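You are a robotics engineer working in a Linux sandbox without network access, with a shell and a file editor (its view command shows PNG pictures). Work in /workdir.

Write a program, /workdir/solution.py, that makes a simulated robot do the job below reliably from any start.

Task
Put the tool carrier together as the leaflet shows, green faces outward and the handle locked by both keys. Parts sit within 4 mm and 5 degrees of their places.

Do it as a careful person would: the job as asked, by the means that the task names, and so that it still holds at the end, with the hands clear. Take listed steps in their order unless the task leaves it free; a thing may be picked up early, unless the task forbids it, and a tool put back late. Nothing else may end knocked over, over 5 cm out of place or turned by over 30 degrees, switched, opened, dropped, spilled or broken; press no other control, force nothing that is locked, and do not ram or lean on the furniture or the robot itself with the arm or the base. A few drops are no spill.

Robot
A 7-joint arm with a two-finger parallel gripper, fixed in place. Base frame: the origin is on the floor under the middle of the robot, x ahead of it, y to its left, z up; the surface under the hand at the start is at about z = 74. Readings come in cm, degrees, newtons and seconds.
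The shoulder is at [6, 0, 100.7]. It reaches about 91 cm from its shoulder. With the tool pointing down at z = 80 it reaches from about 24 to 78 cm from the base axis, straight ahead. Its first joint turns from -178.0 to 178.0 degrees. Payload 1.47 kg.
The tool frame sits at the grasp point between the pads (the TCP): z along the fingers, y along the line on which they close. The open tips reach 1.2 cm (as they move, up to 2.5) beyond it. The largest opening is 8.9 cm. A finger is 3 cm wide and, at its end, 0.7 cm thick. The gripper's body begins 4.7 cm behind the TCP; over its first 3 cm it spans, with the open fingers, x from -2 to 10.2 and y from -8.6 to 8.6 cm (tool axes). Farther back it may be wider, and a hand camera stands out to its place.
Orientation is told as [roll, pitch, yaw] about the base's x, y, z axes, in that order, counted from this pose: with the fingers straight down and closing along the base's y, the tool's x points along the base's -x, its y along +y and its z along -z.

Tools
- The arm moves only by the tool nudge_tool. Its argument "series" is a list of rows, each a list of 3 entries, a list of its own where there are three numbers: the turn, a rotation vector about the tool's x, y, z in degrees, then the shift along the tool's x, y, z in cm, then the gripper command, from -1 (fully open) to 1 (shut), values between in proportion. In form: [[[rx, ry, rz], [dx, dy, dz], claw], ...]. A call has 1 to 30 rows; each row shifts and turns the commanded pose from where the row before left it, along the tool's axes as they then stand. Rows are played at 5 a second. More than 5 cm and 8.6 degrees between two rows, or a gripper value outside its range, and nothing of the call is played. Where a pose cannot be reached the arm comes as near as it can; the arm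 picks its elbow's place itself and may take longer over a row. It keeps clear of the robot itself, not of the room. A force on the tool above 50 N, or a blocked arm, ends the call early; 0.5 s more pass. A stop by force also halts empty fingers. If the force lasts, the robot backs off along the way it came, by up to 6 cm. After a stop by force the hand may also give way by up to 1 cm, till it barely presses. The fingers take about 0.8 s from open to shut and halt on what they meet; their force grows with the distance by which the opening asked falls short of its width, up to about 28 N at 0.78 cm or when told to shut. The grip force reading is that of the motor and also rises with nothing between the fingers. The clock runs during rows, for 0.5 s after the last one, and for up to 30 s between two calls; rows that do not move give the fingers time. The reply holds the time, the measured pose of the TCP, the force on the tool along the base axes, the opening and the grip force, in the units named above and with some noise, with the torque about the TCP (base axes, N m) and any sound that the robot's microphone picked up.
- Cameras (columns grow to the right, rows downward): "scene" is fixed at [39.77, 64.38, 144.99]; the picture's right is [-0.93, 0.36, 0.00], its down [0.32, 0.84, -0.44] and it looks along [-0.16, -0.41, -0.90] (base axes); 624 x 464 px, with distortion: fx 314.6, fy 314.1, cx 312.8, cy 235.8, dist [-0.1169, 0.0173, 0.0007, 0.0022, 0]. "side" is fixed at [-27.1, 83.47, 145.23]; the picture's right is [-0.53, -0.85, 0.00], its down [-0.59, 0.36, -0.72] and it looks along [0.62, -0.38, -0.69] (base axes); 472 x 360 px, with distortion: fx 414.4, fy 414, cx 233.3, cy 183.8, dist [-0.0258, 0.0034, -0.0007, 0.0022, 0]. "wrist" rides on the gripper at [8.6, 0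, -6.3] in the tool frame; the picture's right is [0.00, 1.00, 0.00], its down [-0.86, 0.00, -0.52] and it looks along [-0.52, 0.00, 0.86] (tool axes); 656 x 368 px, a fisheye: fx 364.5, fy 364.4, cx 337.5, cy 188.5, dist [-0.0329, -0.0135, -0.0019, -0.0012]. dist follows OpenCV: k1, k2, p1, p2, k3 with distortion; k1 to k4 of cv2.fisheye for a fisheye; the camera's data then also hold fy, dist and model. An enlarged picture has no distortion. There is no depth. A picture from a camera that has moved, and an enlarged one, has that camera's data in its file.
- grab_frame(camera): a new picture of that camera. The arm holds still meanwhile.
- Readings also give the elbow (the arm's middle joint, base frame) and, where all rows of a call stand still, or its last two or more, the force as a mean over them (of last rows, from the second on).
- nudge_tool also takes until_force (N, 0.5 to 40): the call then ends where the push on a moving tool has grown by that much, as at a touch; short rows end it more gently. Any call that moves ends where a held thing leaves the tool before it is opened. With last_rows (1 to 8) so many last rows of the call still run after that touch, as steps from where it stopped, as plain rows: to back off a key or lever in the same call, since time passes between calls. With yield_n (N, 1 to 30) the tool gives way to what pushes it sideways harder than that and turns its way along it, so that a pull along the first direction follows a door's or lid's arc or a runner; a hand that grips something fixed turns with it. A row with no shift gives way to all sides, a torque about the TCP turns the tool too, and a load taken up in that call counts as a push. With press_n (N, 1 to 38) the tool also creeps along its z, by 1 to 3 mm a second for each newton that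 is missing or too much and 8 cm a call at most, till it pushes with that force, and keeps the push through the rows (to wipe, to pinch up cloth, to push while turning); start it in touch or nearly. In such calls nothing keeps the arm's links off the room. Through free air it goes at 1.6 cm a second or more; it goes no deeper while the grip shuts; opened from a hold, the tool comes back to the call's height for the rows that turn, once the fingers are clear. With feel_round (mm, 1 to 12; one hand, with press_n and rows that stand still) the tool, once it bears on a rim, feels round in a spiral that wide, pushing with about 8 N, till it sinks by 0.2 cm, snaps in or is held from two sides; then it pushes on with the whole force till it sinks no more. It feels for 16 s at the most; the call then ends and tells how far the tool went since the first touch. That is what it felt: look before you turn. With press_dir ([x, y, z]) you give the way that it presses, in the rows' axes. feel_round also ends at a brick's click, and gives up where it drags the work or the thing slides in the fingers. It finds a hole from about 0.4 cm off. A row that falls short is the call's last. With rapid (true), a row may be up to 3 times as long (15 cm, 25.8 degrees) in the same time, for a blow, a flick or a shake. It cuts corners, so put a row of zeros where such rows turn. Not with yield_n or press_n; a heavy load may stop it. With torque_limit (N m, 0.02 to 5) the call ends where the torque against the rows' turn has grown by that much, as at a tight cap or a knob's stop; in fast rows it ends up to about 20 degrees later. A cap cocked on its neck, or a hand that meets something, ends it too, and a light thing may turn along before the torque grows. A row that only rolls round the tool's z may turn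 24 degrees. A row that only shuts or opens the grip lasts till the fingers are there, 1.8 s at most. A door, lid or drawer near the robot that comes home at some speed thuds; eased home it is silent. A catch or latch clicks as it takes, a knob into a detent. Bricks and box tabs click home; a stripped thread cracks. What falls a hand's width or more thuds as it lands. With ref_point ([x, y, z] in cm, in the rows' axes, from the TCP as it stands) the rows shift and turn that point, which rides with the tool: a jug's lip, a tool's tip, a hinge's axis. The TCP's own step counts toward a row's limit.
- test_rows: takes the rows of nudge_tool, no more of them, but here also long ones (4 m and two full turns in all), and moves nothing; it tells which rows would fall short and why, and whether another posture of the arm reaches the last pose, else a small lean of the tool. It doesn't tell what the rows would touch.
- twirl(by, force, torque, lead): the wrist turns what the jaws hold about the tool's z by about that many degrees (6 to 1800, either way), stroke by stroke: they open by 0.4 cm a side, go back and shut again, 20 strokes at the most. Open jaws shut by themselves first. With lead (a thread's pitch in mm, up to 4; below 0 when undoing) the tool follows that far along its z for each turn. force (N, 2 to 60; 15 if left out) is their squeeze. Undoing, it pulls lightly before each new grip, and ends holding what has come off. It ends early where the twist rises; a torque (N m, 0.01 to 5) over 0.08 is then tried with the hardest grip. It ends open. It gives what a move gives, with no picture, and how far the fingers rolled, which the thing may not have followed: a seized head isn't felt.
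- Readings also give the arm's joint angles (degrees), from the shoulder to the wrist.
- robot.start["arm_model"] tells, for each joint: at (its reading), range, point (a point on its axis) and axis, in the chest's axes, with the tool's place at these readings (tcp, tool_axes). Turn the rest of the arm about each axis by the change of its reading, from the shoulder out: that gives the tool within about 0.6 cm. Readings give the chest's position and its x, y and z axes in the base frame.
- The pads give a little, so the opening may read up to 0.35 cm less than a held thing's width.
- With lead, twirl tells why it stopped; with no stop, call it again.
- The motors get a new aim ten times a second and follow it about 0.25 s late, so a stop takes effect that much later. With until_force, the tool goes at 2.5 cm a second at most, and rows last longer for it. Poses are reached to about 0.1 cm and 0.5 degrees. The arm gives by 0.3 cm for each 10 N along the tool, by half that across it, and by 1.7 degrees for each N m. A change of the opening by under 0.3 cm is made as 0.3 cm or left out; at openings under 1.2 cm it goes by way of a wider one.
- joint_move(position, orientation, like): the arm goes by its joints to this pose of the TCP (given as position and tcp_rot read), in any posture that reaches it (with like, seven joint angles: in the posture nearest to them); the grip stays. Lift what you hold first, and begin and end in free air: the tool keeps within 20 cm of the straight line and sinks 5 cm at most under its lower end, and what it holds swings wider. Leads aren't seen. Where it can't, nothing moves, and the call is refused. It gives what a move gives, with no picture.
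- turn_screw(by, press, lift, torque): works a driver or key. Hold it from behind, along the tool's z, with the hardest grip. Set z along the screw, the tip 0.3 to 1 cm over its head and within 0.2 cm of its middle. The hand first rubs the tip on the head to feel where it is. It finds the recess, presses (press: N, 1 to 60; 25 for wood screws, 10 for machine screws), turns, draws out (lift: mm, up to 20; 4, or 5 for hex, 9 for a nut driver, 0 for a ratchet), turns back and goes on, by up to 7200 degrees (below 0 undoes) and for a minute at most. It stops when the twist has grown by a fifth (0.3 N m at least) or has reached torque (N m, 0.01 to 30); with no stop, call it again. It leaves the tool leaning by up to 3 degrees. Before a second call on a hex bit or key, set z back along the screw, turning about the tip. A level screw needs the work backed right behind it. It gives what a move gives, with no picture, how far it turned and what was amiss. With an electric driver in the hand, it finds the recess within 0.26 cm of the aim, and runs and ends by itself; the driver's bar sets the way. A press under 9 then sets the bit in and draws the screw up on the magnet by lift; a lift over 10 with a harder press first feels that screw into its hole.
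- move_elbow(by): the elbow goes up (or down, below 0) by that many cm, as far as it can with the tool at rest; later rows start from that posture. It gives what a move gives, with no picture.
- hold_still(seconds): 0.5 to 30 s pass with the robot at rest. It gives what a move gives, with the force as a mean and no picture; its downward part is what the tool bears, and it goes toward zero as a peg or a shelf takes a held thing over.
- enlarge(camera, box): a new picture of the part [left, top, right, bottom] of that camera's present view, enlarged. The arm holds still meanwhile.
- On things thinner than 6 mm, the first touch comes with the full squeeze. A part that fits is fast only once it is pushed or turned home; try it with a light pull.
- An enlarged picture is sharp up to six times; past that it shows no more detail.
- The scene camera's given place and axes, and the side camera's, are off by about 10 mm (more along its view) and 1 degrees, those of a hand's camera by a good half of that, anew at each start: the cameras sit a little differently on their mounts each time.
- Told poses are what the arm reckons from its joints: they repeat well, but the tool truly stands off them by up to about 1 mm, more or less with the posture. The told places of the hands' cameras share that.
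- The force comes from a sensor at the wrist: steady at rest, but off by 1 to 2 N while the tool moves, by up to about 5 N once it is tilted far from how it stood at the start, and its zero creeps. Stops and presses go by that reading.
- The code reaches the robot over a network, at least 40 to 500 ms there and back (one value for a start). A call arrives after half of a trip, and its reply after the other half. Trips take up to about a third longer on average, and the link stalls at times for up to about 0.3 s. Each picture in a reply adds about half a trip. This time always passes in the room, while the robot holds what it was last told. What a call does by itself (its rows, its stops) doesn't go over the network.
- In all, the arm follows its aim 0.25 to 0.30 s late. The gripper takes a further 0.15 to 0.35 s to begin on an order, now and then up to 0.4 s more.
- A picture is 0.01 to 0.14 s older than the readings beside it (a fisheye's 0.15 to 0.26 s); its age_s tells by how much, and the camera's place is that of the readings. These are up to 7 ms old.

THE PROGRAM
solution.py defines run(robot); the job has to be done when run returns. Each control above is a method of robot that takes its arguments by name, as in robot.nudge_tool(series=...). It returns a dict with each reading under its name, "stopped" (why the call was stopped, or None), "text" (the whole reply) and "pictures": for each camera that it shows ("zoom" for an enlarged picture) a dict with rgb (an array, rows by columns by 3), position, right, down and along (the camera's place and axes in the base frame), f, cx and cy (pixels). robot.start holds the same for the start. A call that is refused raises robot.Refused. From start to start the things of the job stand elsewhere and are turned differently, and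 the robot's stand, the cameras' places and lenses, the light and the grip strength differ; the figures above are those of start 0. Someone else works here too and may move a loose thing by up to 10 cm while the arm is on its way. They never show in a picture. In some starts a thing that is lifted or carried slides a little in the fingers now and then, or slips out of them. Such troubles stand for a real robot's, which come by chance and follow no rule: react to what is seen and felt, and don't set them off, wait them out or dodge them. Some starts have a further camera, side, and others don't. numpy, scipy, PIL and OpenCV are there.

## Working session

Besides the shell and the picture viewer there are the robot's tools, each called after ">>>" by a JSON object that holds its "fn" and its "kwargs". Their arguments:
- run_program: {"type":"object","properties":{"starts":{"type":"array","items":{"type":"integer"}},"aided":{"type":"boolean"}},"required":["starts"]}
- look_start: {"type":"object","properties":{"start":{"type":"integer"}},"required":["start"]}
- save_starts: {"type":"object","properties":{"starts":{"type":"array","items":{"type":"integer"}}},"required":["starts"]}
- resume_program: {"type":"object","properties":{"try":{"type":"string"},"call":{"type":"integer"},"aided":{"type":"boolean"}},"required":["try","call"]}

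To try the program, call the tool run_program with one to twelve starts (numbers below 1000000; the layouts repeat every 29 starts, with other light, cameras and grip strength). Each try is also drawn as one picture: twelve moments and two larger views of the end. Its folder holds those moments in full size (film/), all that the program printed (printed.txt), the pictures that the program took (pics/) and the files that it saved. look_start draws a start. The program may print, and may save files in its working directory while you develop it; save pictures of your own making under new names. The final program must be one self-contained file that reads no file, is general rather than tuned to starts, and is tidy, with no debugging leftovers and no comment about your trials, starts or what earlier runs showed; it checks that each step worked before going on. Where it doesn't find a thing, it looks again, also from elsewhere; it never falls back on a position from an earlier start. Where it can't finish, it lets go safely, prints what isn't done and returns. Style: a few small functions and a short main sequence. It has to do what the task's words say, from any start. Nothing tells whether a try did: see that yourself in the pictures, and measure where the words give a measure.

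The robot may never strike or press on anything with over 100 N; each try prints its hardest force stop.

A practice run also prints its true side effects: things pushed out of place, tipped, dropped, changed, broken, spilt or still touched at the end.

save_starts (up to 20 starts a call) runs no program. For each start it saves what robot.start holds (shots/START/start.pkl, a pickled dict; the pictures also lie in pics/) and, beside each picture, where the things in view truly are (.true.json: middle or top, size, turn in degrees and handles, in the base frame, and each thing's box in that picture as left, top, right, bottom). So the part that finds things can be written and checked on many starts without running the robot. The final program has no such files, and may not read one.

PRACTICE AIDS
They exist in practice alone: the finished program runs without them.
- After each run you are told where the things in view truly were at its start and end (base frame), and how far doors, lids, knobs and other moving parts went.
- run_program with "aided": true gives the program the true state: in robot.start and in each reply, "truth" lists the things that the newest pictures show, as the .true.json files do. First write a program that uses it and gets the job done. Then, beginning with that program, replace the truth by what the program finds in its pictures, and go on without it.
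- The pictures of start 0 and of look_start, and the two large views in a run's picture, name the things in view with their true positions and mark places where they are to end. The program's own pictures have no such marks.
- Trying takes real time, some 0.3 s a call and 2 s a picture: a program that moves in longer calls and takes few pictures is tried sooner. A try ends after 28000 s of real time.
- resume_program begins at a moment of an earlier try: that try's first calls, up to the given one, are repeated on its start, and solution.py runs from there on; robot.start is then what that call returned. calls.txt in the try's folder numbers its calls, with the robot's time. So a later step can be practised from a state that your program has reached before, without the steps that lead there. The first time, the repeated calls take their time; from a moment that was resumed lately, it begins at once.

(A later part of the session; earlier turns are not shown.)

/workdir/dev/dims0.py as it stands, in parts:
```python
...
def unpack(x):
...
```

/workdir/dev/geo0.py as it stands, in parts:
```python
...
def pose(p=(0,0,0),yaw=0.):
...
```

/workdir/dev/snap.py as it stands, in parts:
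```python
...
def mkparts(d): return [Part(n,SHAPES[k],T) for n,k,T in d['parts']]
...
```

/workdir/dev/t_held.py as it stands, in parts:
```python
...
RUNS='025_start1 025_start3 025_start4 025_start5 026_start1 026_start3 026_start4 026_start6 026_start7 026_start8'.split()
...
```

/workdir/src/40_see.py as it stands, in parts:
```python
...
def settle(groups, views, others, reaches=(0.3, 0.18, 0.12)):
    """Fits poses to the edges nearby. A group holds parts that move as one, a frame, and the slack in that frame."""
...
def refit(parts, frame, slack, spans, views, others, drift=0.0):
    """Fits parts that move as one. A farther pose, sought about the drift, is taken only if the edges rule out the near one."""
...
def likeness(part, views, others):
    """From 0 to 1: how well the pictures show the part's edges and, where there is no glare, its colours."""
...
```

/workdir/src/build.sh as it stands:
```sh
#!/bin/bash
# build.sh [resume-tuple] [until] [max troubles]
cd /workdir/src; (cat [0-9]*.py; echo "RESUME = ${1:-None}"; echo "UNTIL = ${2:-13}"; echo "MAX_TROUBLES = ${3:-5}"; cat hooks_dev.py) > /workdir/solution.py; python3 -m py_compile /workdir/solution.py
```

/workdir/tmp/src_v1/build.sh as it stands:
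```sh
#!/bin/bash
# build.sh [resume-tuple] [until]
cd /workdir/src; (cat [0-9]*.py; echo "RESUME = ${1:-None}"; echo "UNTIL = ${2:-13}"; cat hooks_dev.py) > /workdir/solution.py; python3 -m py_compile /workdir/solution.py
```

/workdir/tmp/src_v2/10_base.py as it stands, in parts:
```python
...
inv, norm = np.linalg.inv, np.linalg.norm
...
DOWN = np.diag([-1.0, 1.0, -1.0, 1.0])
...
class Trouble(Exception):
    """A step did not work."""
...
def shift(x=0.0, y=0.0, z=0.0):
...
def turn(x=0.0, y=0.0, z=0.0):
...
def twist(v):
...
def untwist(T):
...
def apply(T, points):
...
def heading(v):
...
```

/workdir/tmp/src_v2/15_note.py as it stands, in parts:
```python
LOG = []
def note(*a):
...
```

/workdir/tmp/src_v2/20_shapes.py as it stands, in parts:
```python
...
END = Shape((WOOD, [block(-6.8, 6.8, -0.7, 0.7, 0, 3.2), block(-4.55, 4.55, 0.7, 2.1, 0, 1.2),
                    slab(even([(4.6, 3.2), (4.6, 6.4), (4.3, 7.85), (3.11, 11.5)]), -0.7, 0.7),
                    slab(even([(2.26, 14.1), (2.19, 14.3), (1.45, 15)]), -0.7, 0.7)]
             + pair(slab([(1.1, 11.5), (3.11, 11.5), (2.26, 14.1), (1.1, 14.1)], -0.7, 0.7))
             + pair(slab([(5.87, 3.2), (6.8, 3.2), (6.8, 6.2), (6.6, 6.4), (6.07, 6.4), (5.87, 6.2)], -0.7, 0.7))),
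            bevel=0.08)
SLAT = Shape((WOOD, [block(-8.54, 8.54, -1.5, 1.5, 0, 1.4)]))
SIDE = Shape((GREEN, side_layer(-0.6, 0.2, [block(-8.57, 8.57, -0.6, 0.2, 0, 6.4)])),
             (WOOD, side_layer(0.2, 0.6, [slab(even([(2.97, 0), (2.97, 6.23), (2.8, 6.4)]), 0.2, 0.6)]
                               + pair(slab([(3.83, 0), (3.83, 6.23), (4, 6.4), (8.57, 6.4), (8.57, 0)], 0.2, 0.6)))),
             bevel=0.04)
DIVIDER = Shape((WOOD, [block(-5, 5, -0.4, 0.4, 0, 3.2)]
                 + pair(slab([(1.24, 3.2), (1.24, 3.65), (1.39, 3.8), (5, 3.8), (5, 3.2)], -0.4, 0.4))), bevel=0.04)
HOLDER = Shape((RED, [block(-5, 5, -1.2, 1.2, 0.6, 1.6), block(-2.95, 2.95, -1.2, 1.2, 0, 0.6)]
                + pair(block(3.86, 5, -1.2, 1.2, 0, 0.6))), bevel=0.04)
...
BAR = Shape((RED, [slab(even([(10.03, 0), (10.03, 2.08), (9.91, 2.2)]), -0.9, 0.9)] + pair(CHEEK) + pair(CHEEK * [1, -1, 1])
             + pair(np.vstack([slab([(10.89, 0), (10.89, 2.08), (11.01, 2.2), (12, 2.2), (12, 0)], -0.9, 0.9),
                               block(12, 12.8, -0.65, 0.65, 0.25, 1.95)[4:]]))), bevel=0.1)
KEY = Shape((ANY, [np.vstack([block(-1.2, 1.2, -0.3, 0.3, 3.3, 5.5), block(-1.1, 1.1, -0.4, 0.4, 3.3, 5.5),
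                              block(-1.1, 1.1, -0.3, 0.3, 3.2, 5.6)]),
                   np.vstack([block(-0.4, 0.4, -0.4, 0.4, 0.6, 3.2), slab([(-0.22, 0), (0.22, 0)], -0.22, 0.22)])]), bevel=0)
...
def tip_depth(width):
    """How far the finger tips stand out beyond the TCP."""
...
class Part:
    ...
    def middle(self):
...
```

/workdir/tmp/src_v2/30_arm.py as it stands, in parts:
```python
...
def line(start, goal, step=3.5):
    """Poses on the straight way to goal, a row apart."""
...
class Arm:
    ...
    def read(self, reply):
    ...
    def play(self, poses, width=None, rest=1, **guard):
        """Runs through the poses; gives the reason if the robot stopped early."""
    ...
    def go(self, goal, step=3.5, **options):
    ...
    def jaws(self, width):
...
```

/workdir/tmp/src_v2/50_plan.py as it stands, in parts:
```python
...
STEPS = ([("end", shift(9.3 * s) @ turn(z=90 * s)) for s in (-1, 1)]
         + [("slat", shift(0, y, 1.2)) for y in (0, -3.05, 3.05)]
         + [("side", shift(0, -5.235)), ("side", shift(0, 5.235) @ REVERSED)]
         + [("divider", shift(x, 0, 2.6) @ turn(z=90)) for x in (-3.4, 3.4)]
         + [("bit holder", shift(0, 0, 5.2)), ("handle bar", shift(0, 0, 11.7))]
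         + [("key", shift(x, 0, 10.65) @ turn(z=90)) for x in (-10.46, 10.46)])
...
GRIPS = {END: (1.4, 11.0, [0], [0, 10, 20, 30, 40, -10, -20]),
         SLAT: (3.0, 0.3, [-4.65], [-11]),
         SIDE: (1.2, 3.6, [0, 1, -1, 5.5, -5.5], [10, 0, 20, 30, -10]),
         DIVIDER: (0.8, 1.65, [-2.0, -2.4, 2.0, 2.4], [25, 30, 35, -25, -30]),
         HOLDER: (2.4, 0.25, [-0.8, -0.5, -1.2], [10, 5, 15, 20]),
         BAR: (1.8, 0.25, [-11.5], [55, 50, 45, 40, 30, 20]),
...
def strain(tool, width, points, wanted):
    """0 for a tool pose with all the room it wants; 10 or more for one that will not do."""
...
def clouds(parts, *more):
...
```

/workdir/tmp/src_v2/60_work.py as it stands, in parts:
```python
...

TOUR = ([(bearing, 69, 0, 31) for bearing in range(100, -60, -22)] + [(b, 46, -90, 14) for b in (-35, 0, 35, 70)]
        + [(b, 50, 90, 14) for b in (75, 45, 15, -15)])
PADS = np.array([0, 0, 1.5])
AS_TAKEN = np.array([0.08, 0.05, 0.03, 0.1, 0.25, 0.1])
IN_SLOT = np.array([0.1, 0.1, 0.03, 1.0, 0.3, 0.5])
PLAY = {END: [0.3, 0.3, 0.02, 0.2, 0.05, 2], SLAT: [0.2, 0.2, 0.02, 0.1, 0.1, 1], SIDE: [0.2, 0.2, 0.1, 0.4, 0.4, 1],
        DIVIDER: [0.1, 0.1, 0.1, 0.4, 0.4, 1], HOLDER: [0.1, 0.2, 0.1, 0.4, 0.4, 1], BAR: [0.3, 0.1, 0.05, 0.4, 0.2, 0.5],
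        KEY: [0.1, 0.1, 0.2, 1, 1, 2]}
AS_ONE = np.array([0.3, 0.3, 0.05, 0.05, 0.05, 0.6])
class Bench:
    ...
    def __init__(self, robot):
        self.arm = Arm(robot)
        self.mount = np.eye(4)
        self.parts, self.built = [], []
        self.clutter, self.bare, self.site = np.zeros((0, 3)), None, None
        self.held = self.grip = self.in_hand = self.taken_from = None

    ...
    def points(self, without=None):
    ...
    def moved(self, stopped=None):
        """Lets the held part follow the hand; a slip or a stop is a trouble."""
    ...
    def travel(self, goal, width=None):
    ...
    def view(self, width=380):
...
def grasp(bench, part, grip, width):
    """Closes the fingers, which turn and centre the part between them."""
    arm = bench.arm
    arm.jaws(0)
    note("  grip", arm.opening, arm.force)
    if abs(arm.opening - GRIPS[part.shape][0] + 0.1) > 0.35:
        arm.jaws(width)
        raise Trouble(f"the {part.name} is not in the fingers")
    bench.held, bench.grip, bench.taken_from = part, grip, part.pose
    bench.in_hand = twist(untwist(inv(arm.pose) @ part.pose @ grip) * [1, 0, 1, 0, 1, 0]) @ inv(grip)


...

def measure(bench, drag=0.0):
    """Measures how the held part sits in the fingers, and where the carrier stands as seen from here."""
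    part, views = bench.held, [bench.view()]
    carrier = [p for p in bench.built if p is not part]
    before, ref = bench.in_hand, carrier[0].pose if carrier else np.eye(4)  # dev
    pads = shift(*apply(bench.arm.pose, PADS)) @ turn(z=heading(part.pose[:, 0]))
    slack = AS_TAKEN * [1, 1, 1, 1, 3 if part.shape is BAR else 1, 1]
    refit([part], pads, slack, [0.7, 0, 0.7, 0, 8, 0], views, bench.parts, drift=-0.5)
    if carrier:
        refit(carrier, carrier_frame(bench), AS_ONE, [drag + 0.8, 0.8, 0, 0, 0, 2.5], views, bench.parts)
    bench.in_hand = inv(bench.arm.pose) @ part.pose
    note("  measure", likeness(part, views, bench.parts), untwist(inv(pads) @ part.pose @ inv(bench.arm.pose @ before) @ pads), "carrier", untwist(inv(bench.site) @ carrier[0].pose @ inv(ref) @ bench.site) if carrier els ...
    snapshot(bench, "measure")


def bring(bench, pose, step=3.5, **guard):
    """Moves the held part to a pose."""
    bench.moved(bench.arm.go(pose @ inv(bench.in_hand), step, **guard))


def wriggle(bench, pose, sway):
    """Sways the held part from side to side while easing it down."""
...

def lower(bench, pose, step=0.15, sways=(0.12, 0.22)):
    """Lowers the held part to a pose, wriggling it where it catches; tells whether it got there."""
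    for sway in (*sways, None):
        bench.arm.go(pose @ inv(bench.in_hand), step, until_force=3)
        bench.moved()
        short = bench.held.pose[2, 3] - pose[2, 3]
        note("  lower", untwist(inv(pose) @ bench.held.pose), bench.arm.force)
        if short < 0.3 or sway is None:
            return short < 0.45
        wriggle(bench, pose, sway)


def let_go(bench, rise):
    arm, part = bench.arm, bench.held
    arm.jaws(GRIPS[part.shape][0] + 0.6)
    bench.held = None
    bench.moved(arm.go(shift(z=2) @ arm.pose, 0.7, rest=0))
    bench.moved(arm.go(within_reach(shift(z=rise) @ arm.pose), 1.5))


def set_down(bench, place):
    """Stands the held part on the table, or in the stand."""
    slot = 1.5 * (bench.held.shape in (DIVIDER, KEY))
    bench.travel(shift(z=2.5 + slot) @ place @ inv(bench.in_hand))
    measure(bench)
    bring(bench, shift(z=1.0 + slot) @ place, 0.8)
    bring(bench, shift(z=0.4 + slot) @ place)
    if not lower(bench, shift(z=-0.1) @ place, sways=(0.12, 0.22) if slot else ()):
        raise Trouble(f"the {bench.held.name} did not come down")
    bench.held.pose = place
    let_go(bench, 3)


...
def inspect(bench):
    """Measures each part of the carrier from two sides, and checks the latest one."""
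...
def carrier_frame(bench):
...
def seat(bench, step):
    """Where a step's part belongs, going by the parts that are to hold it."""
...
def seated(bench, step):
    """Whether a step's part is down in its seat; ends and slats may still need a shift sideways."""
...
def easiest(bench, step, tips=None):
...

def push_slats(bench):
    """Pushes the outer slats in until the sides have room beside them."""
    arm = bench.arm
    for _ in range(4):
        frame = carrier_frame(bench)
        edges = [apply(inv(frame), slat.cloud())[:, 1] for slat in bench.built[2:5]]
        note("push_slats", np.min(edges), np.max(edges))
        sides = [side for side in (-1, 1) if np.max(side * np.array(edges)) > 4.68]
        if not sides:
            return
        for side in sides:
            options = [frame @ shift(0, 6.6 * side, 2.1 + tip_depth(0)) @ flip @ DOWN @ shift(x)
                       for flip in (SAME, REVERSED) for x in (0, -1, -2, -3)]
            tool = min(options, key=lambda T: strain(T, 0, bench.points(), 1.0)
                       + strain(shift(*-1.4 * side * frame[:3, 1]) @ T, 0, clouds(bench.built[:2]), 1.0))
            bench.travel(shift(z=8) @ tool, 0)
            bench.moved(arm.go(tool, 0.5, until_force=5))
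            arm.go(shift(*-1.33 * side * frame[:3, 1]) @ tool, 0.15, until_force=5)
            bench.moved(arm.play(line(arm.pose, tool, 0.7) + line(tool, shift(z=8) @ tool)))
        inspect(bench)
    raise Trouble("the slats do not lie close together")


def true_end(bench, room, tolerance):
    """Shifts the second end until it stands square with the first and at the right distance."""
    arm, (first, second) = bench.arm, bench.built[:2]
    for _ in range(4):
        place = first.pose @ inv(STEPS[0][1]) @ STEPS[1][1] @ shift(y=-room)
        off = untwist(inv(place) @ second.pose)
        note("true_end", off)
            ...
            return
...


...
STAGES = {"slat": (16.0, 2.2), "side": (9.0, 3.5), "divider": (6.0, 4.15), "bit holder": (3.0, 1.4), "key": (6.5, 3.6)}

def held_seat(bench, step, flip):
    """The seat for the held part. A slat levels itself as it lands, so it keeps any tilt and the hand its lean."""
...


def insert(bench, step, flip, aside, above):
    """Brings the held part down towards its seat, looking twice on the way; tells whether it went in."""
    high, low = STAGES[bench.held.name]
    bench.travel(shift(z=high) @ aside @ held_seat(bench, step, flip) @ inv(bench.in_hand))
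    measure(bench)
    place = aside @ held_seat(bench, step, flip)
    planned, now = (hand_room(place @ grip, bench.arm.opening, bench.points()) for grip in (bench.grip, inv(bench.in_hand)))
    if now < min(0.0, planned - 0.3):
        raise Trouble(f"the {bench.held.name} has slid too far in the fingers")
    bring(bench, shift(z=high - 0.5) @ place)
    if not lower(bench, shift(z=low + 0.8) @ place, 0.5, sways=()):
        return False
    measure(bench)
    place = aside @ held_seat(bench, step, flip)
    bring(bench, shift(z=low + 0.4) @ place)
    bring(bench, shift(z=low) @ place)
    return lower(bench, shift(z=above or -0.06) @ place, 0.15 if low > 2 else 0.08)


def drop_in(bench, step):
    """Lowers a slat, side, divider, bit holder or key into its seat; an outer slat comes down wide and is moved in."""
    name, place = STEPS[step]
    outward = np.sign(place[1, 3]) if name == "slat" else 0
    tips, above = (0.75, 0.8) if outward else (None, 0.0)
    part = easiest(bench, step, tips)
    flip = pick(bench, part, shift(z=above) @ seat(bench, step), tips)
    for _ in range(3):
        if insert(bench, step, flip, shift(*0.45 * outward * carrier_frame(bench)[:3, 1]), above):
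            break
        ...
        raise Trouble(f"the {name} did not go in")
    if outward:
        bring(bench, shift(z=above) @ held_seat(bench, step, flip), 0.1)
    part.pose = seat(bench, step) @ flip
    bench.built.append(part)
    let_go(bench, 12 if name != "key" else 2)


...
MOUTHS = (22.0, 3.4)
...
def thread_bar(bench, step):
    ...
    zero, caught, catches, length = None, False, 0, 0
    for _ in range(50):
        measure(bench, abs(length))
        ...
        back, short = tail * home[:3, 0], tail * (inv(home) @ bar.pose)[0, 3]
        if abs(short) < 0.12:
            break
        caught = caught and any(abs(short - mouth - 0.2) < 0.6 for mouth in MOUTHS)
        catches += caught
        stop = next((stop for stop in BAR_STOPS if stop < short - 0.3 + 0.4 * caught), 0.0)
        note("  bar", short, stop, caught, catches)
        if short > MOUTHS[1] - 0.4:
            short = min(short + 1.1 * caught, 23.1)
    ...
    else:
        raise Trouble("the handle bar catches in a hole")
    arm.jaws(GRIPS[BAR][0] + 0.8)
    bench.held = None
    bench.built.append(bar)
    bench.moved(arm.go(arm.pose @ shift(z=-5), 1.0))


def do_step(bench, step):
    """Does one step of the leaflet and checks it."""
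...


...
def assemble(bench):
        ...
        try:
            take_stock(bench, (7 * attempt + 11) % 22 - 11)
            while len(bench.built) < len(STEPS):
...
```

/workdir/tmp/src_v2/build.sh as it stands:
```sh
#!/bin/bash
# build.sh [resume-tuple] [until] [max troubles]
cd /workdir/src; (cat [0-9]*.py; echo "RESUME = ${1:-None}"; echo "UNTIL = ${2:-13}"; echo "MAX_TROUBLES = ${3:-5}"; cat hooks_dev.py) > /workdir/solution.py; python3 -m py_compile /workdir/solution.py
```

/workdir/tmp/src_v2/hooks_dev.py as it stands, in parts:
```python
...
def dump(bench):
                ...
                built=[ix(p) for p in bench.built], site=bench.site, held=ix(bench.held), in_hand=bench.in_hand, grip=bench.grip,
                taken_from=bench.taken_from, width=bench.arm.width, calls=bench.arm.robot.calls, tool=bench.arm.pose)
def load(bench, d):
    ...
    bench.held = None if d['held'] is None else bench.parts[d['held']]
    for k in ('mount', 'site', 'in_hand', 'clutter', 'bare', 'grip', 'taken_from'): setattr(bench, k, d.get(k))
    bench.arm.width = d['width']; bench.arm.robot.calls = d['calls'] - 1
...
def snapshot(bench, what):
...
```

```bash
cd /workdir; python3 - <<'E'
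p='src/60_work.py'; s=open(p).read()
def rep(a,b,n=1):
    global s
    assert s.count(a)>=1,a
    s=s.replace(a,b)
def between(a,b,new):
    global s
    i=s.index(a); j=s.index(b,i); s=s[:i]+new+s[j:]
rep('range(100, -60, -22)','range(90, -60, -20)')
rep('(7 * attempt + 11) % 22 - 11','-(7 * attempt % 11)')
between('PLAY = {','AS_ONE','''PLAY = {END: [0.3, 0.3, 0.01, 0.2, 0.02, 2], SLAT: [0.2, 0.2, 0.01, 0.05, 0.02, 1], SIDE: [0.2, 0.2, 0.02, 0.4, 0.05, 1],
        DIVIDER: [0.1, 0.1, 0.02, 0.4, 0.1, 1], HOLDER: [0.1, 0.2, 0.02, 0.2, 0.1, 1], BAR: [0.3, 0.1, 0.05, 0.4, 0.1, 0.5],
        KEY: [0.1, 0.1, 0.05, 1, 1, 2]}
''')
rep('self.held = self.grip = self.in_hand = self.taken_from = None','self.held = self.grip = self.as_taken = self.in_hand = self.taken_from = None')
rep('''    bench.in_hand = twist(untwist(inv(arm.pose) @ part.pose @ grip) * [1, 0, 1, 0, 1, 0]) @ inv(grip)
''','''    bench.in_hand = bench.as_taken = twist(untwist(inv(arm.pose) @ part.pose @ grip) * [1, 0, 1, 0, 1, 0]) @ inv(grip)
''')
between('def measure(','def bring(','''def measure(bench, drag=0.0):
    """Measures how the held part sits in the fingers, and where the carrier stands as seen from here.

    Only a divider or a key shows enough edges to follow a slide in the fingers; the other parts level out as they land.
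    """
    part, views = bench.held, [bench.view()]
    part.pose = bench.arm.pose @ bench.as_taken
    before, ref = bench.as_taken, bench.built[0].pose if bench.built else np.eye(4)  # dev
    pads = shift(*apply(bench.arm.pose, PADS)) @ turn(z=heading(part.pose[:, 0]))
    if part.shape in (DIVIDER, KEY):
        refit([part], pads, AS_TAKEN, [0, 0, 0.6, 0, 8, 0], views, bench.parts, drift=-0.5)
    else:
        settle([([part], pads, AS_TAKEN)], views, bench.parts)
    if bench.built:
        refit(bench.built, carrier_frame(bench), AS_ONE, [drag + 0.8, 0.8, 0, 0, 0, 2.5], views, bench.parts)
    bench.in_hand = inv(bench.arm.pose) @ part.pose
    note("  measure", likeness(part, views, bench.parts), untwist(inv(pads) @ part.pose @ inv(bench.arm.pose @ before) @ pads), "carrier", untwist(inv(bench.site) @ bench.built[0].pose @ inv(ref) @ bench.site) if bench.built else "")
    snapshot(bench, "measure")


''')
between('def lower(','def let_go(','''def lower(bench, pose, step=0.15, sways=(0.12, 0.22)):
    """Lowers the held part to a pose, wriggling it where it catches; gives the height by which it falls short."""
    for sway in (*sways, None):
        bench.arm.go(pose @ inv(bench.in_hand), step, until_force=3)
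        bench.moved()
        short = bench.held.pose[2, 3] - pose[2, 3]
        note("  lower", untwist(inv(pose) @ bench.held.pose), bench.arm.force)
        if short < 0.3 or sway is None:
            return short
        wriggle(bench, pose, sway)


''')
rep('''    bring(bench, shift(z=1.0 + slot) @ place, 0.8)
    bring(bench, shift(z=0.4 + slot) @ place)
    if not lower(bench, shift(z=-0.1) @ place, sways=(0.12, 0.22) if slot else ()):''','''    bring(bench, shift(z=1.5 + slot) @ place, 0.8)
    bring(bench, shift(z=0.8 + slot) @ place)
    if lower(bench, shift(z=-0.1) @ place, sways=(0.12, 0.22) if slot else ()) > 1.2:''')
between('def held_seat(','def drop_in(','''def insert(bench, step, flip, aside, above):
    """Brings the held part down towards its seat, looking twice on the way; tells whether its guides have it."""
    high, low = STAGES[bench.held.name]
    bench.travel(shift(z=high) @ aside @ seat(bench, step) @ flip @ inv(bench.in_hand))
    measure(bench)
    place = aside @ seat(bench, step) @ flip
    bring(bench, shift(z=high - 0.5) @ place)
    if lower(bench, shift(z=low + 0.8) @ place, 0.5, sways=()) > 0.8:
        return False
    measure(bench)
    place = aside @ seat(bench, step) @ flip
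    bring(bench, shift(z=low + 0.4) @ place)
    bring(bench, shift(z=low) @ place)
    sways = () if bench.held.shape is SLAT else (0.12, 0.22)
    return lower(bench, shift(z=above or -0.06) @ place, 0.15 if low > 2 else 0.08, sways) < low - 0.8


''')
rep('bring(bench, shift(z=above) @ held_seat(bench, step, flip), 0.1)','bench.moved(bench.arm.go(shift(*-0.45 * outward) @ bench.arm.pose, 0.1))')
between('def drop_in(','    part = easiest(bench, step, tips)','''def drop_in(bench, step):
    """Lowers a slat, side, divider, bit holder or key into its seat; an outer slat comes down wide and is moved in."""
    name, place = STEPS[step]
    outward = np.sign(place[1, 3]) * (name == "slat") * carrier_frame(bench)[:3, 1]
    tips, above = (0.75, 0.8) if outward.any() else (None, 0.0)
''')
rep('shift(*0.45 * outward * carrier_frame(bench)[:3, 1])','shift(*0.45 * outward)')
rep('    if outward:\n','    if outward.any():\n')
rep('bench.moved(bench.arm.go(shift(*-0.45 * outward) @ bench.arm.pose, 0.1))','bring(bench, shift(z=bench.held.pose[2, 3] - seat(bench, step)[2, 3]) @ seat(bench, step) @ flip, 0.1)')
between('def push_slats(','def true_end(','''def push_slats(bench):
    """Pushes the outer slats in, with the shut fingers, where they leave the sides no room."""
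    arm = bench.arm
    for limit in (4.7, 4.72, 4.75):
        frame = carrier_frame(bench)
        edges = apply(inv(frame), clouds(bench.built[2:5]))[:, 1]
        note("push_slats", np.min(edges), np.max(edges))
        sides = [side for side in (-1, 1) if np.max(side * edges) > limit]
        if not sides:
            return
        for side in sides:
            options = [frame @ shift(0, 6.6 * side, 2.1 + tip_depth(0)) @ flip @ DOWN @ shift(x)
                       for flip in (SAME, REVERSED) for x in (0, -1, -2, -3)]
            tool = min(options, key=lambda T: strain(T, 0, bench.points(), 1.0)
                       + strain(shift(*-1.4 * side * frame[:3, 1]) @ T, 0, clouds(bench.built[:2]), 1.0))
            bench.travel(shift(z=8) @ tool, 0)
            bench.moved(arm.go(tool, 0.5, until_force=5))
            arm.go(shift(*-1.45 * side * frame[:3, 1]) @ tool, 0.15, until_force=5)
            bench.moved(arm.play(line(arm.pose, tool, 0.7) + line(tool, shift(z=8) @ tool)))
        inspect(bench)


''')
rep('''        caught = caught and any(abs(short - mouth - 0.2) < 0.6 for mouth in MOUTHS)
        catches += caught
''','''        missed = caught and any(abs(short - mouth - 0.9) < 0.35 for mouth in MOUTHS)
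        caught = caught and any(abs(short - mouth - 0.4) < 0.85 for mouth in MOUTHS)
        catches += caught + 3 * missed
        if catches > 10:
            break
''')
rep('''        if abs(short) < 0.12:
            break
''','''        if abs(short) < 0.12:
            arm.jaws(GRIPS[BAR][0] + 0.8)
            bench.held = None
            bench.built.append(bar)
            bench.moved(arm.go(arm.pose @ shift(z=-5), 1.0))
            return
''')
between('''    else:
        raise Trouble("the handle bar catches in a hole")''','def do_step','''    raise Trouble("the handle bar catches in a hole")


''')
rep('for _ in range(50):','for _ in range(30):')
open(p,'w').write(s)
p='src/hooks_dev.py'; s=open(p).read()
rep("taken_from=bench.taken_from,","taken_from=bench.taken_from, as_taken=bench.as_taken,")
rep("'taken_from'):","'taken_from', 'as_taken'):")
open(p,'w').write(s)
E
src/build.sh; cd dev; cat > t_insp.py <<'E'
from t_held import *
class B: pass
R=collections.defaultdict(list)
for run in RUNS[4:]:
    for l in open(f'/workdir/runs/{run}/log.txt'):
        if l.startswith('TROUBLE'): break
        if not l.startswith('  inspect'): continue
        k=int(l.split('#')[1]); d=pickle.load(open(f'/workdir/runs/{run}/snap{k:03d}.pkl','rb'))
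        views=[unpack(d['other'],d['mount']),unpack(d,d['mount'])]
        for dz in (0,0.4,0.8,2.0):
            parts=mkparts(d['pre']); built=[parts[i] for i in d['pre']['built']]; latest=built[-1]
            if latest.shape is END: continue
            b=B(); b.built=built; F=carrier_frame(b)
            refit(built,F,AS_ONE,[2.4,1.6,0,0,0,6],views,parts); c='TAKEN' in S.LOG[-1]
            latest.pose=shift(z=F[2,3]+STEPS[len(built)-1][1][2,3]-latest.pose[2,3]-dz)@latest.pose; z0=latest.pose[2,3]
            refit([latest],shift(*latest.middle())@turn(z=heading(latest.pose[:,0])),np.array(PLAY[latest.shape]),[0,0.8,0.8,0,4,0],views,parts,drift=0.6)
            t='TAKEN' in S.LOG[-1]
            if dz==0 and (t or c): print(run,k,c,S.LOG[-1])
            settle([([p],p.pose,PLAY[p.shape]) for p in built],views,parts)
            lk=likeness(latest,views,parts)
            R[latest.name,dz].append((lk,latest.pose[2,3]-z0,lk<0.4 or not seated(b,len(built)-1)))
for k,v in sorted(R.items()): v=np.array(v); print(k,len(v),'like',v[:,0].min().round(2),v[:,0].max().round(2),'dz',np.percentile(v[:,1],[0,50,100]).round(2),'flagged',v[:,2].mean().round(2))
E
time python3 t_insp.py
```

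```text
('bit holder', 0) 1 like 0.8 0.8 dz [0.01 0.01 0.01] flagged 0.0
('bit holder', 0.4) 1 like 0.66 0.66 dz [0.01 0.01 0.01] flagged 1.0
('bit holder', 0.8) 1 like 0.78 0.78 dz [0.87 0.87 0.87] flagged 0.0
('bit holder', 2.0) 1 like 0.8 0.8 dz [2.04 2.04 2.04] flagged 0.0
('divider', 0) 2 like 0.74 0.8 dz [-0. -0. -0.] flagged 0.0
('divider', 0.4) 2 like 0.63 0.72 dz [0.01 0.01 0.01] flagged 1.0
('divider', 0.8) 2 like 0.54 0.75 dz [0.01 0.35 0.69] flagged 0.5
('divider', 2.0) 2 like 0.72 0.75 dz [1.8  1.8  1.81] flagged 0.0
('handle bar', 0) 1 like 0.53 0.53 dz [0.01 0.01 0.01] flagged 0.0
('handle bar', 0.4) 1 like 0.59 0.59 dz [0.05 0.05 0.05] flagged 1.0
('handle bar', 0.8) 1 like 0.46 0.46 dz [0.02 0.02 0.02] flagged 1.0
('handle bar', 2.0) 1 like 0.58 0.58 dz [1.99 1.99 1.99] flagged 0.0
('side', 0) 3 like 0.81 0.9 dz [-0.01 -0.    0.01] flagged 0.0
('side', 0.4) 3 like 0.71 0.85 dz [0.01 0.04 0.05] flagged 1.0
('side', 0.8) 3 like 0.8 0.9 dz [0.67 0.78 0.86] flagged 0.0
('side', 2.0) 3 like 0.8 0.9 dz [1.83 1.97 2.04] flagged 0.0
('slat', 0) 25 like 0.7 0.84 dz [-0. -0.  0.] flagged 0.0
('slat', 0.4) 25 like 0.68 0.84 dz [0. 0. 0.] flagged 1.0
('slat', 0.8) 25 like 0.58 0.84 dz [0.   0.65 1.21] flagged 0.4
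('slat', 2.0) 25 like 0.45 0.84 dz [0.   1.7  1.89] flagged 0.48
real	1m9.849s
user	2m3.628s
sys	0m0.319s
```

```bash
cd /workdir; python3 - <<'E'
p='src/60_work.py'; s=open(p).read()
def rep(a,b,n=1):
    global s
    assert s.count(a)>=1,a
    s=s.replace(a,b)
rep('sways) < low - 0.8','sways) < low - 0.9')
rep('''def drop_in(''','''def press_home(bench, part, tips):
    """Presses on the top of a part that was let go above its seat."""
    arm = bench.arm
    tool = shift(z=part.shape.size[2] - tips - 0.1) @ part.pose @ bench.grip
    bench.moved(arm.go(shift(z=4.5) @ tool))
    arm.jaws(0)
    arm.go(tool, 0.3, until_force=8)
    bench.moved(arm.go(shift(z=4.5) @ tool, 1.0))


def drop_in(''')
rep('''    part.pose = seat(bench, step) @ flip
    bench.built.append(part)
    let_go(bench, 12 if name != "key" else 2)
''','''    short = part.pose[2, 3] - seat(bench, step)[2, 3]
    part.pose = seat(bench, step) @ flip
    bench.built.append(part)
    let_go(bench, 3)
    if short > 0.25 and name != "slat":
        press_home(bench, part)
''')
rep('def press_home(bench, part, tips):','def press_home(bench, part):')
rep('part.shape.size[2] - tips - 0.1','part.shape.size[2] - GRIPS[part.shape][1] - 0.1')
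open(p,'w').write(s)
E
sed -n '/^def drop_in/,/^# How far/p' src/60_work.py
```

```text
def drop_in(bench, step):
    """Lowers a slat, side, divider, bit holder or key into its seat; an outer slat comes down wide and is moved in."""
    name, place = STEPS[step]
    outward = np.sign(place[1, 3]) * (name == "slat") * carrier_frame(bench)[:3, 1]
    tips, above = (0.75, 0.8) if outward.any() else (None, 0.0)
    part = easiest(bench, step, tips)
    flip = pick(bench, part, shift(z=above) @ seat(bench, step), tips)
    for _ in range(3):
        if insert(bench, step, flip, shift(*0.45 * outward), above):
            break
        withdraw(bench)
    else:
        raise Trouble(f"the {name} did not go in")
    if outward.any():
        bring(bench, shift(z=bench.held.pose[2, 3] - seat(bench, step)[2, 3]) @ seat(bench, step) @ flip, 0.1)
    short = part.pose[2, 3] - seat(bench, step)[2, 3]
    part.pose = seat(bench, step) @ flip
    bench.built.append(part)
    let_go(bench, 3)
    if short > 0.25 and name != "slat":
        press_home(bench, part)


# How far short of its place the bar is when its thick part enters each end, and where it is halted for a look.
```

```bash
cd /workdir; src/build.sh None 13 4
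```

```text
(no output)
```

>>> {"fn": "run_program", "kwargs": {"starts": [1,4,6,7,8,10,11,13], "aided": true}}

```text
start 1: the program ran to its end; ended at 808 s after 364 calls; force stops 0; side effects: tt side1 is still touched; picture: runs/027_start1/film.png
truly, at the start (base frame, cm): carrier end middle [54.0, 8.3, 81.5], turned -97.0 degrees; carrier end middle [64.9, -11.1, 81.5], turned 151.0 degrees; floor slat middle [50.4, -26.5, 74.7], turned 1.0 degrees; floor slat middle [47.1, -37.1, 74.7], turned -167.0 degrees; floor slat middle [49.0, -12.3, 74.7], turned -12.0 degrees; carrier side middle [57.1, 24.3, 77.2], turned 3.0 degrees; carrier divider middle [38.7, 7.4, 76.4], turned 0.0 degrees; handle key middle [38.7, -1.4, 77.3], turned 0.0 degrees; carrier side middle [55.0, 30.0, 77.2], turned -177.0 degrees; carrier divider middle [43.5, 7.3, 76.4], turned 0.0 degrees; handle key middle [43.5, -1.5, 77.3], turned 0.0 degrees; bit holder middle [60.4, 2.3, 74.8], turned 171.0 degrees; handle bar middle [54.0, 18.4, 75.1], turned -6.0 degrees; slotted stand middle [41.1, 5.0, 74.9], turned -90.0 degrees
truly, at the end (base frame, cm): carrier end middle [43.6, -24.7, 81.5], turned 48.0 degrees; carrier end middle [55.3, -12.0, 81.5], turned -133.0 degrees; floor slat middle [49.5, -18.3, 75.9], turned -132.0 degrees; floor slat middle [47.2, -16.2, 75.9], turned -132.0 degrees; floor slat middle [52.0, -20.6, 75.9], turned 46.0 degrees; carrier side middle [57.1, 24.3, 77.2], turned 3.0 degrees; carrier divider middle [38.7, 7.4, 76.4], turned 0.0 degrees; handle key middle [38.7, -1.4, 77.3], turned 0.0 degrees; carrier side middle [53.3, -21.9, 79.8], turned 47.0 degrees; carrier divider middle [43.5, 7.3, 76.4], turned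 0.0 degrees; handle key middle [43.5, -1.5, 77.3], turned 0.0 degrees; bit holder middle [60.4, 2.3, 74.8], turned 171.0 degrees; handle bar middle [54.0, 18.4, 75.1], turned -6.0 degrees; walnut rail middle [46.7, -44.5, 74.9], turned -1.0 degrees; soccer ball middle [81.9, -34.0, 84.2], turned -105.0 degrees; walnut rail middle [46.7, -52.5, 74.9], turned 1.0 degrees
Step 3: the slat is not in the fingers.
Step 3: a divider was not found.
Step 6: the side does not sit in its place.
Step 6: stopped in row 7: the force on the tool changed by as much as was asked; the commanded pose now lies on the row's line, as far along as the tool got.

start 4: the program ran to its end; ended at 1229 s after 458 calls; force stops 0; side effects: tt rack is still touched; picture: runs/027_start4/film.png
truly, at the start (base frame, cm): carrier end middle [55.7, 26.3, 81.5], turned -74.0 degrees; carrier end middle [57.9, -8.9, 81.5], turned 159.0 degrees; floor slat middle [40.6, 3.3, 74.7], turned -17.0 degrees; floor slat middle [38.8, -6.5, 74.7], turned -7.0 degrees; floor slat middle [43.6, -17.0, 74.7], turned -22.0 degrees; carrier side middle [46.1, 36.9, 77.2], turned -2.0 degrees; carrier divider middle [35.2, 27.3, 76.4], turned 3.0 degrees; handle key middle [35.7, 18.5, 77.3], turned 3.0 degrees; carrier side middle [42.2, 42.2, 77.2], turned -178.0 degrees; carrier divider middle [40.0, 27.6, 76.4], turned 3.0 degrees; handle key middle [40.5, 18.8, 77.3], turned 3.0 degrees; bit holder middle [54.1, 14.9, 74.8], turned -69.0 degrees; handle bar middle [52.2, 51.0, 75.1], turned 0.0 degrees; slotted stand middle [37.7, 25.1, 74.9], turned -87.0 degrees; carrier leaflet middle [76.6, 15.9, 87.3], turned -84.0 degrees
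truly, at the end (base frame, cm): carrier end middle [60.6, -10.1, 81.5], turned -130.0 degrees; carrier end middle [49.4, -23.1, 81.5], turned 50.0 degrees; floor slat middle [57.3, -18.6, 75.9], turned -131.0 degrees; floor slat middle [52.6, -14.6, 75.9], turned -131.0 degrees; floor slat middle [55.0, -16.7, 75.9], turned 49.0 degrees; carrier side middle [59.0, -20.0, 77.2], turned 49.0 degrees; carrier divider middle [52.8, -19.2, 78.5], turned -130.0 degrees; handle key middle [35.7, 18.5, 77.3], turned 3.0 degrees; carrier side middle [50.9, -13.3, 77.2], turned -131.0 degrees; carrier divider middle [57.2, -14.0, 78.5], turned 50.0 degrees; handle key middle [40.5, 18.8, 77.3], turned 3.0 degrees; bit holder middle [55.2, -16.3, 85.1], turned 49.0 degrees; handle bar middle [52.2, 51.0, 75.1], turned 0.0 degrees; walnut rail middle [41.7, -29.5, 74.9], turned -1.0 degrees; walnut rail middle [57.7, -37.5, 74.9], turned -89.0 degrees; walnut rail middle [41.7, -37.5, 74.9], turned 1.0 degrees
truly, parts that move: third grey pliers jaw turns from 0 (shut) to 28 (open) degrees: 15 at the start, 15 to 15 on the way, 15 at the end
Step 3: the slat slipped out of the fingers.
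Step 4: the slat slipped out of the fingers.
Step 10: the bit holder slipped out of the fingers.
Step 10: the bit holder did not go in.

start 6: the program ran to its end; ended at 902 s after 376 calls; force stops 0; side effects: none; picture: runs/027_start6/film.png
truly, at the start (base frame, cm): carrier end middle [54.9, 24.6, 81.5], turned -120.0 degrees; carrier end middle [56.6, -11.9, 81.5], turned -178.0 degrees; floor slat middle [59.7, 10.0, 74.7], turned -34.0 degrees; floor slat middle [42.2, -16.1, 74.7], turned -178.0 degrees; floor slat middle [39.2, -28.6, 74.7], turned -3.0 degrees; carrier side middle [55.5, 32.5, 77.2], turned -6.0 degrees; carrier divider middle [37.3, 17.6, 76.4], turned -7.0 degrees; handle key middle [36.3, 8.9, 77.3], turned -7.0 degrees; carrier side middle [43.1, 39.8, 77.2], turned -171.0 degrees; carrier divider middle [42.1, 17.1, 76.4], turned -7.0 degrees; handle key middle [41.0, 8.3, 77.3], turned -7.0 degrees; bit holder middle [39.3, -6.3, 74.8], turned 174.0 degrees; handle bar middle [53.0, 47.1, 75.1], turned -6.0 degrees; walnut rail middle [41.7, -34.5, 74.9], turned -1.0 degrees; soccer ball middle [75.9, -28.1, 84.2], turned -65.0 degrees; walnut rail middle [41.7, -42.5, 74.9], turned 1.0 degrees
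truly, at the end (base frame, cm): carrier end middle [60.1, -4.4, 81.5], turned -124.0 degrees; carrier end middle [50.4, -18.5, 81.5], turned 56.0 degrees; floor slat middle [55.3, -11.5, 75.9], turned -125.0 degrees; floor slat middle [57.8, -13.2, 75.9], turned 56.0 degrees; floor slat middle [52.8, -9.8, 75.9], turned 55.0 degrees; carrier side middle [50.9, -8.5, 77.2], turned -124.0 degrees; carrier divider middle [57.2, -8.7, 78.5], turned 56.0 degrees; handle key middle [49.4, -20.1, 87.5], turned -124.0 degrees; carrier side middle [59.6, -14.4, 77.2], turned 55.0 degrees; carrier divider middle [53.4, -14.3, 78.5], turned -124.0 degrees; handle key middle [61.2, -2.8, 87.5], turned 56.0 degrees; bit holder middle [55.3, -11.5, 80.0], turned 56.0 degrees; handle bar middle [55.3, -11.4, 86.8], turned 56.0 degrees; soccer ball middle [75.9, -28.1, 84.2], turned -65.0 degrees; walnut rail middle [41.7, -34.5, 74.9], turned -1.0 degrees; slip-joint pliers middle [82.3, -18.6, 76.7], turned -160.0 degrees
truly, parts that move: third grey pliers jaw turns from 0 (shut) to 28 (open) degrees: 13.1 at the start, 13.1 to 13.1 on the way, 13.1 at the end
The tool carrier is together and its handle is locked.

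start 7: the program ran to its end; ended at 862 s after 387 calls; force stops 0; side effects: none; picture: runs/027_start7/film.png
truly, at the start (base frame, cm): carrier end middle [38.1, 54.9, 81.5], turned -28.0 degrees; carrier end middle [59.5, 35.2, 81.5], turned -142.0 degrees; floor slat middle [43.6, 27.1, 74.7], turned 40.0 degrees; floor slat middle [52.4, 24.6, 74.7], turned 40.0 degrees; floor slat middle [56.6, 13.5, 74.7], turned 36.0 degrees; carrier side middle [18.7, 59.4, 77.2], turned 49.0 degrees; carrier divider middle [19.6, 45.6, 76.4], turned 31.0 degrees; handle key middle [24.2, 38.1, 77.3], turned 31.0 degrees; carrier side middle [13.2, 62.6, 77.2], turned -130.0 degrees; carrier divider middle [23.7, 48.1, 76.4], turned 31.0 degrees; handle key middle [28.3, 40.5, 77.3], turned 31.0 degrees; bit holder middle [42.1, 43.8, 74.8], turned 133.0 degrees; handle bar middle [7.0, 66.3, 75.1], turned -137.0 degrees; walnut rail middle [64.5, 8.6, 74.9], turned 44.0 degrees
truly, at the end (base frame, cm): carrier end middle [49.2, 20.8, 81.5], turned 136.0 degrees; carrier end middle [36.8, 32.7, 81.5], turned -44.0 degrees; floor slat middle [40.9, 24.5, 75.9], turned -44.0 degrees; floor slat middle [45.1, 28.9, 75.9], turned 136.0 degrees; floor slat middle [43.0, 26.8, 75.9], turned -44.0 degrees; carrier side middle [46.7, 30.5, 77.2], turned 136.0 degrees; carrier divider middle [45.5, 24.4, 78.5], turned 136.0 degrees; handle key middle [50.6, 19.6, 87.5], turned 136.0 degrees; carrier side middle [39.4, 22.9, 77.2], turned -44.0 degrees; carrier divider middle [40.5, 29.1, 78.5], turned 136.0 degrees; handle key middle [35.5, 33.9, 87.5], turned -44.0 degrees; bit holder middle [42.9, 26.8, 80.0], turned 137.0 degrees; handle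 bar middle [43.0, 26.7, 86.8], turned 136.0 degrees; walnut rail middle [64.5, 8.6, 74.9], turned 44.0 degrees; slotted stand middle [22.9, 44.8, 74.9], turned -59.0 degrees; walnut rail middle [70.2, 3.0, 74.9], turned 46.0 degrees
truly, parts that move: third grey pliers jaw turns from 0 (shut) to 28 (open) degrees: 13.1 at the start, 13.1 to 13.1 on the way, 13.1 at the end
The tool carrier is together and its handle is locked.

start 8: the program ran to its end; ended at 1424 s after 611 calls; force stops 0; side effects: tt handle is still touched; picture: runs/027_start8/film.png
truly, at the start (base frame, cm): carrier end middle [31.3, 64.5, 81.5], turned -76.0 degrees; carrier end middle [59.7, 35.5, 81.5], turned -102.0 degrees; floor slat middle [40.4, 44.9, 74.7], turned 114.0 degrees; floor slat middle [45.7, 28.3, 74.7], turned -114.0 degrees; floor slat middle [49.8, 17.0, 74.7], turned 42.0 degrees; carrier side middle [21.7, 67.5, 77.2], turned 44.0 degrees; carrier divider middle [21.6, 41.5, 76.4], turned 52.0 degrees; handle key middle [28.5, 36.0, 77.3], turned 52.0 degrees; carrier side middle [14.8, 70.4, 77.2], turned -123.0 degrees; carrier divider middle [24.5, 45.2, 76.4], turned 52.0 degrees; handle key middle [31.5, 39.8, 77.3], turned 52.0 degrees; bit holder middle [49.7, 49.8, 74.8], turned -37.0 degrees; handle bar middle [10.0, 76.6, 75.1], turned 41.0 degrees
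truly, at the end (base frame, cm): carrier end middle [50.6, 74.9, 81.5], turned -81.0 degrees; carrier end middle [53.5, 58.1, 81.5], turned 99.0 degrees; floor slat middle [55.1, 66.9, 75.9], turned -81.0 degrees; floor slat middle [49.0, 65.9, 75.9], turned 99.0 degrees; floor slat middle [52.1, 66.4, 75.9], turned 99.0 degrees; carrier side middle [57.2, 67.3, 77.2], turned 99.0 degrees; carrier divider middle [52.6, 63.0, 78.5], turned 99.0 degrees; handle key middle [28.5, 36.1, 77.3], turned 51.0 degrees; carrier side middle [46.9, 65.6, 77.2], turned -81.0 degrees; carrier divider middle [51.5, 69.7, 78.5], turned 99.0 degrees; handle key middle [31.5, 39.8, 77.3], turned 51.0 degrees; bit holder middle [52.1, 66.3, 80.0], turned -80.0 degrees; handle bar middle [55.8, 44.2, 86.4], turned 100.0 degrees; walnut rail middle [61.0, 12.1, 74.9], turned 44.0 degrees; soccer ball middle [80.9, 42.3, 84.2], turned -31.0 degrees; walnut rail middle [77.9, 17.8, 74.9], turned -44.0 degrees
truly, parts that move: third grey pliers jaw turns from 0 (shut) to 28 (open) degrees: 13.1 at the start, 13.1 to 13.1 on the way, 13.1 at the end
Step 11: the handle bar catches in a hole.
Step 11: the handle bar catches in a hole.
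Step 11: the handle bar catches in a hole.
Step 11: the handle bar catches in a hole.

start 10: the program ran to its end; ended at 1475 s after 644 calls; force stops 0; side effects: none; picture: runs/027_start10/film.png
truly, at the start (base frame, cm): carrier end middle [55.3, 20.0, 81.5], turned -84.0 degrees; carrier end middle [55.5, -22.0, 81.5], turned -164.0 degrees; floor slat middle [56.5, 3.5, 74.7], turned 18.0 degrees; floor slat middle [42.2, -17.1, 74.7], turned -22.0 degrees; floor slat middle [38.6, -31.6, 74.7], turned 172.0 degrees; carrier side middle [48.8, 28.5, 77.2], turned -7.0 degrees; carrier divider middle [33.4, 9.0, 76.4], turned 24.0 degrees; handle key middle [36.9, 0.9, 77.3], turned 24.0 degrees; carrier side middle [46.7, 33.5, 77.2], turned 180.0 degrees; carrier divider middle [37.8, 10.9, 76.4], turned 24.0 degrees; handle key middle [41.3, 2.8, 77.3], turned 24.0 degrees; bit holder middle [59.2, -5.6, 74.8], turned -27.0 degrees; handle bar middle [59.9, 39.5, 75.1], turned 12.0 degrees; slotted stand middle [36.6, 7.7, 74.9], turned -66.0 degrees
truly, at the end (base frame, cm): carrier end middle [75.9, 0.8, 81.5], turned -172.0 degrees; carrier end middle [59.0, -2.0, 81.5], turned 8.0 degrees; floor slat middle [67.1, 2.4, 75.9], turned 9.0 degrees; floor slat middle [67.9, -3.7, 75.9], turned 9.0 degrees; floor slat middle [67.5, -0.6, 75.9], turned -171.0 degrees; carrier side middle [68.2, -5.8, 77.2], turned 9.0 degrees; carrier divider middle [70.8, -0.1, 78.5], turned 7.0 degrees; handle key middle [36.9, 0.9, 77.3], turned 24.0 degrees; carrier side middle [66.8, 4.6, 77.2], turned -171.0 degrees; carrier divider middle [64.1, -1.2, 78.5], turned -173.0 degrees; handle key middle [41.3, 2.8, 77.3], turned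 24.0 degrees; bit holder middle [67.5, -0.6, 80.0], turned 9.0 degrees; handle bar middle [59.8, 41.0, 75.1], turned 19.0 degrees; carrier leaflet middle [87.2, 9.7, 87.3], turned -79.0 degrees; soccer ball middle [73.1, -34.1, 84.2], turned -84.0 degrees; third grey pliers jaw middle [82.6, -26.7, 76.7], turned to 13.1 degrees (shut 0.0, open 28.0)
truly, parts that move: third grey pliers jaw turns from 0 (shut) to 28 (open) degrees: 13.1 at the start, 13.1 to 13.1 on the way, 13.1 at the end
Step 11: the handle bar catches in a hole.
Step 11: the handle bar catches in a hole.
Step 11: the handle bar catches in a hole.
Step 10: the bit holder does not sit in its place.

start 11: the program ran to its end; ended at 1431 s after 549 calls; force stops 0; side effects: fr rail2 was pushed out of place; picture: runs/027_start11/film.png
truly, at the start (base frame, cm): carrier end middle [31.9, 58.0, 81.5], turned -42.0 degrees; carrier end middle [57.8, 36.0, 81.5], turned -139.0 degrees; floor slat middle [36.2, 44.1, 74.7], turned 126.0 degrees; floor slat middle [47.3, 27.0, 74.7], turned 64.0 degrees; floor slat middle [56.7, 49.0, 74.7], turned -60.0 degrees; carrier side middle [18.1, 60.1, 77.2], turned 52.0 degrees; carrier divider middle [18.7, 42.0, 76.4], turned 56.0 degrees; handle key middle [25.9, 37.0, 77.3], turned 56.0 degrees; carrier side middle [19.9, 72.5, 77.2], turned -133.0 degrees; carrier divider middle [21.4, 45.9, 76.4], turned 56.0 degrees; handle key middle [28.6, 40.9, 77.3], turned 56.0 degrees; bit holder middle [41.5, 53.0, 74.8], turned 142.0 degrees; handle bar middle [4.5, 68.7, 75.1], turned 43.0 degrees; slotted stand middle [22.0, 42.6, 74.9], turned -34.0 degrees
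truly, at the end (base frame, cm): carrier end middle [17.1, 74.7, 81.5], turned -148.0 degrees; carrier end middle [2.5, 65.6, 81.5], turned 32.0 degrees; floor slat middle [11.4, 67.5, 75.9], turned -148.0 degrees; floor slat middle [8.1, 72.7, 75.9], turned 32.0 degrees; floor slat middle [9.8, 70.2, 75.9], turned -148.0 degrees; carrier side middle [12.6, 65.7, 77.2], turned 32.0 degrees; carrier divider middle [6.9, 68.4, 78.5], turned -148.0 degrees; handle key middle [10.9, 51.0, 77.2], turned 136.0 degrees; carrier side middle [7.0, 74.6, 77.2], turned -148.0 degrees; carrier divider middle [12.7, 72.0, 78.5], turned -148.0 degrees; handle key middle [3.6, 54.0, 75.8], turned 175.0 degrees; bit holder middle [9.8, 70.2, 80.0], turned -148.0 degrees; handle bar middle [6.2, 67.8, 86.5], turned 30.0 degrees; walnut rail middle [68.2, 4.4, 74.9], turned 31.0 degrees; walnut rail middle [72.4, 0.7, 74.9], turned 44.0 degrees; walnut rail middle [64.9, 7.5, 74.9], turned 31.0 degrees
Step 11: the handle bar catches in a hole.
Step 11: the handle bar catches in a hole.
Step 11: a handle bar was not found.
Step 11: a handle bar was not found.

start 13: the program did not end by itself; ended at 268 s after 112 calls; force stops 0; side effects: tt end1 is still touched; picture: runs/027_start13/film.png
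truly, at the start (base frame, cm): carrier end middle [54.0, 18.9, 81.5], turned -101.0 degrees; carrier end middle [58.7, -17.8, 81.5], turned -165.0 degrees; floor slat middle [39.9, -7.1, 74.7], turned -6.0 degrees; floor slat middle [41.6, -19.7, 74.7], turned -128.0 degrees; floor slat middle [58.0, 5.9, 74.7], turned 51.0 degrees; carrier side middle [48.5, 24.8, 77.2], turned 1.0 degrees; carrier divider middle [37.2, 16.0, 76.4], turned 2.0 degrees; handle key middle [37.6, 7.3, 77.3], turned 2.0 degrees; carrier side middle [54.8, 35.1, 77.2], turned -166.0 degrees; carrier divider middle [42.0, 16.3, 76.4], turned 2.0 degrees; handle key middle [42.4, 7.5, 77.3], turned 2.0 degrees; bit holder middle [35.3, 0.8, 74.8], turned 178.0 degrees; handle bar middle [50.3, 46.8, 75.1], turned 1.0 degrees; slotted stand middle [39.7, 13.7, 74.9], turned -88.0 degrees
truly, at the end (base frame, cm): carrier end middle [47.4, -26.6, 81.5], turned 57.0 degrees; carrier end middle [57.0, -11.9, 84.0], turned -123.0 degrees; floor slat middle [39.9, -7.1, 74.7], turned -6.0 degrees; floor slat middle [38.5, -20.0, 74.7], turned -108.0 degrees; floor slat middle [58.0, 5.9, 74.7], turned 51.0 degrees; carrier side middle [48.5, 24.8, 77.2], turned 1.0 degrees; carrier divider middle [37.2, 16.0, 76.4], turned 2.0 degrees; handle key middle [37.6, 7.3, 77.3], turned 2.0 degrees; carrier side middle [54.8, 35.1, 77.2], turned -166.0 degrees; carrier divider middle [42.0, 16.3, 76.4], turned 2.0 degrees; handle key middle [42.4, 7.5, 77.3], turned 2.0 degrees; bit holder middle [35.3, 0.8, 74.8], turned 178.0 degrees; handle bar middle [50.3, 46.8, 75.1], turned 1.0 degrees; soccer ball middle [73.5, -27.3, 84.2], turned -84.0 degrees; slip-joint pliers middle [82.6, -20.5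, 76.7], turned -179.0 degrees; carrier leaflet middle [80.7, 6.7, 87.3], turned -86.0 degrees
truly, parts that move: third grey pliers jaw turns from 0 (shut) to 28 (open) degrees: 13.1 at the start, 13.1 to 13.1 on the way, 13.1 at the end
Step 1: the slat slipped out of the fingers.
```

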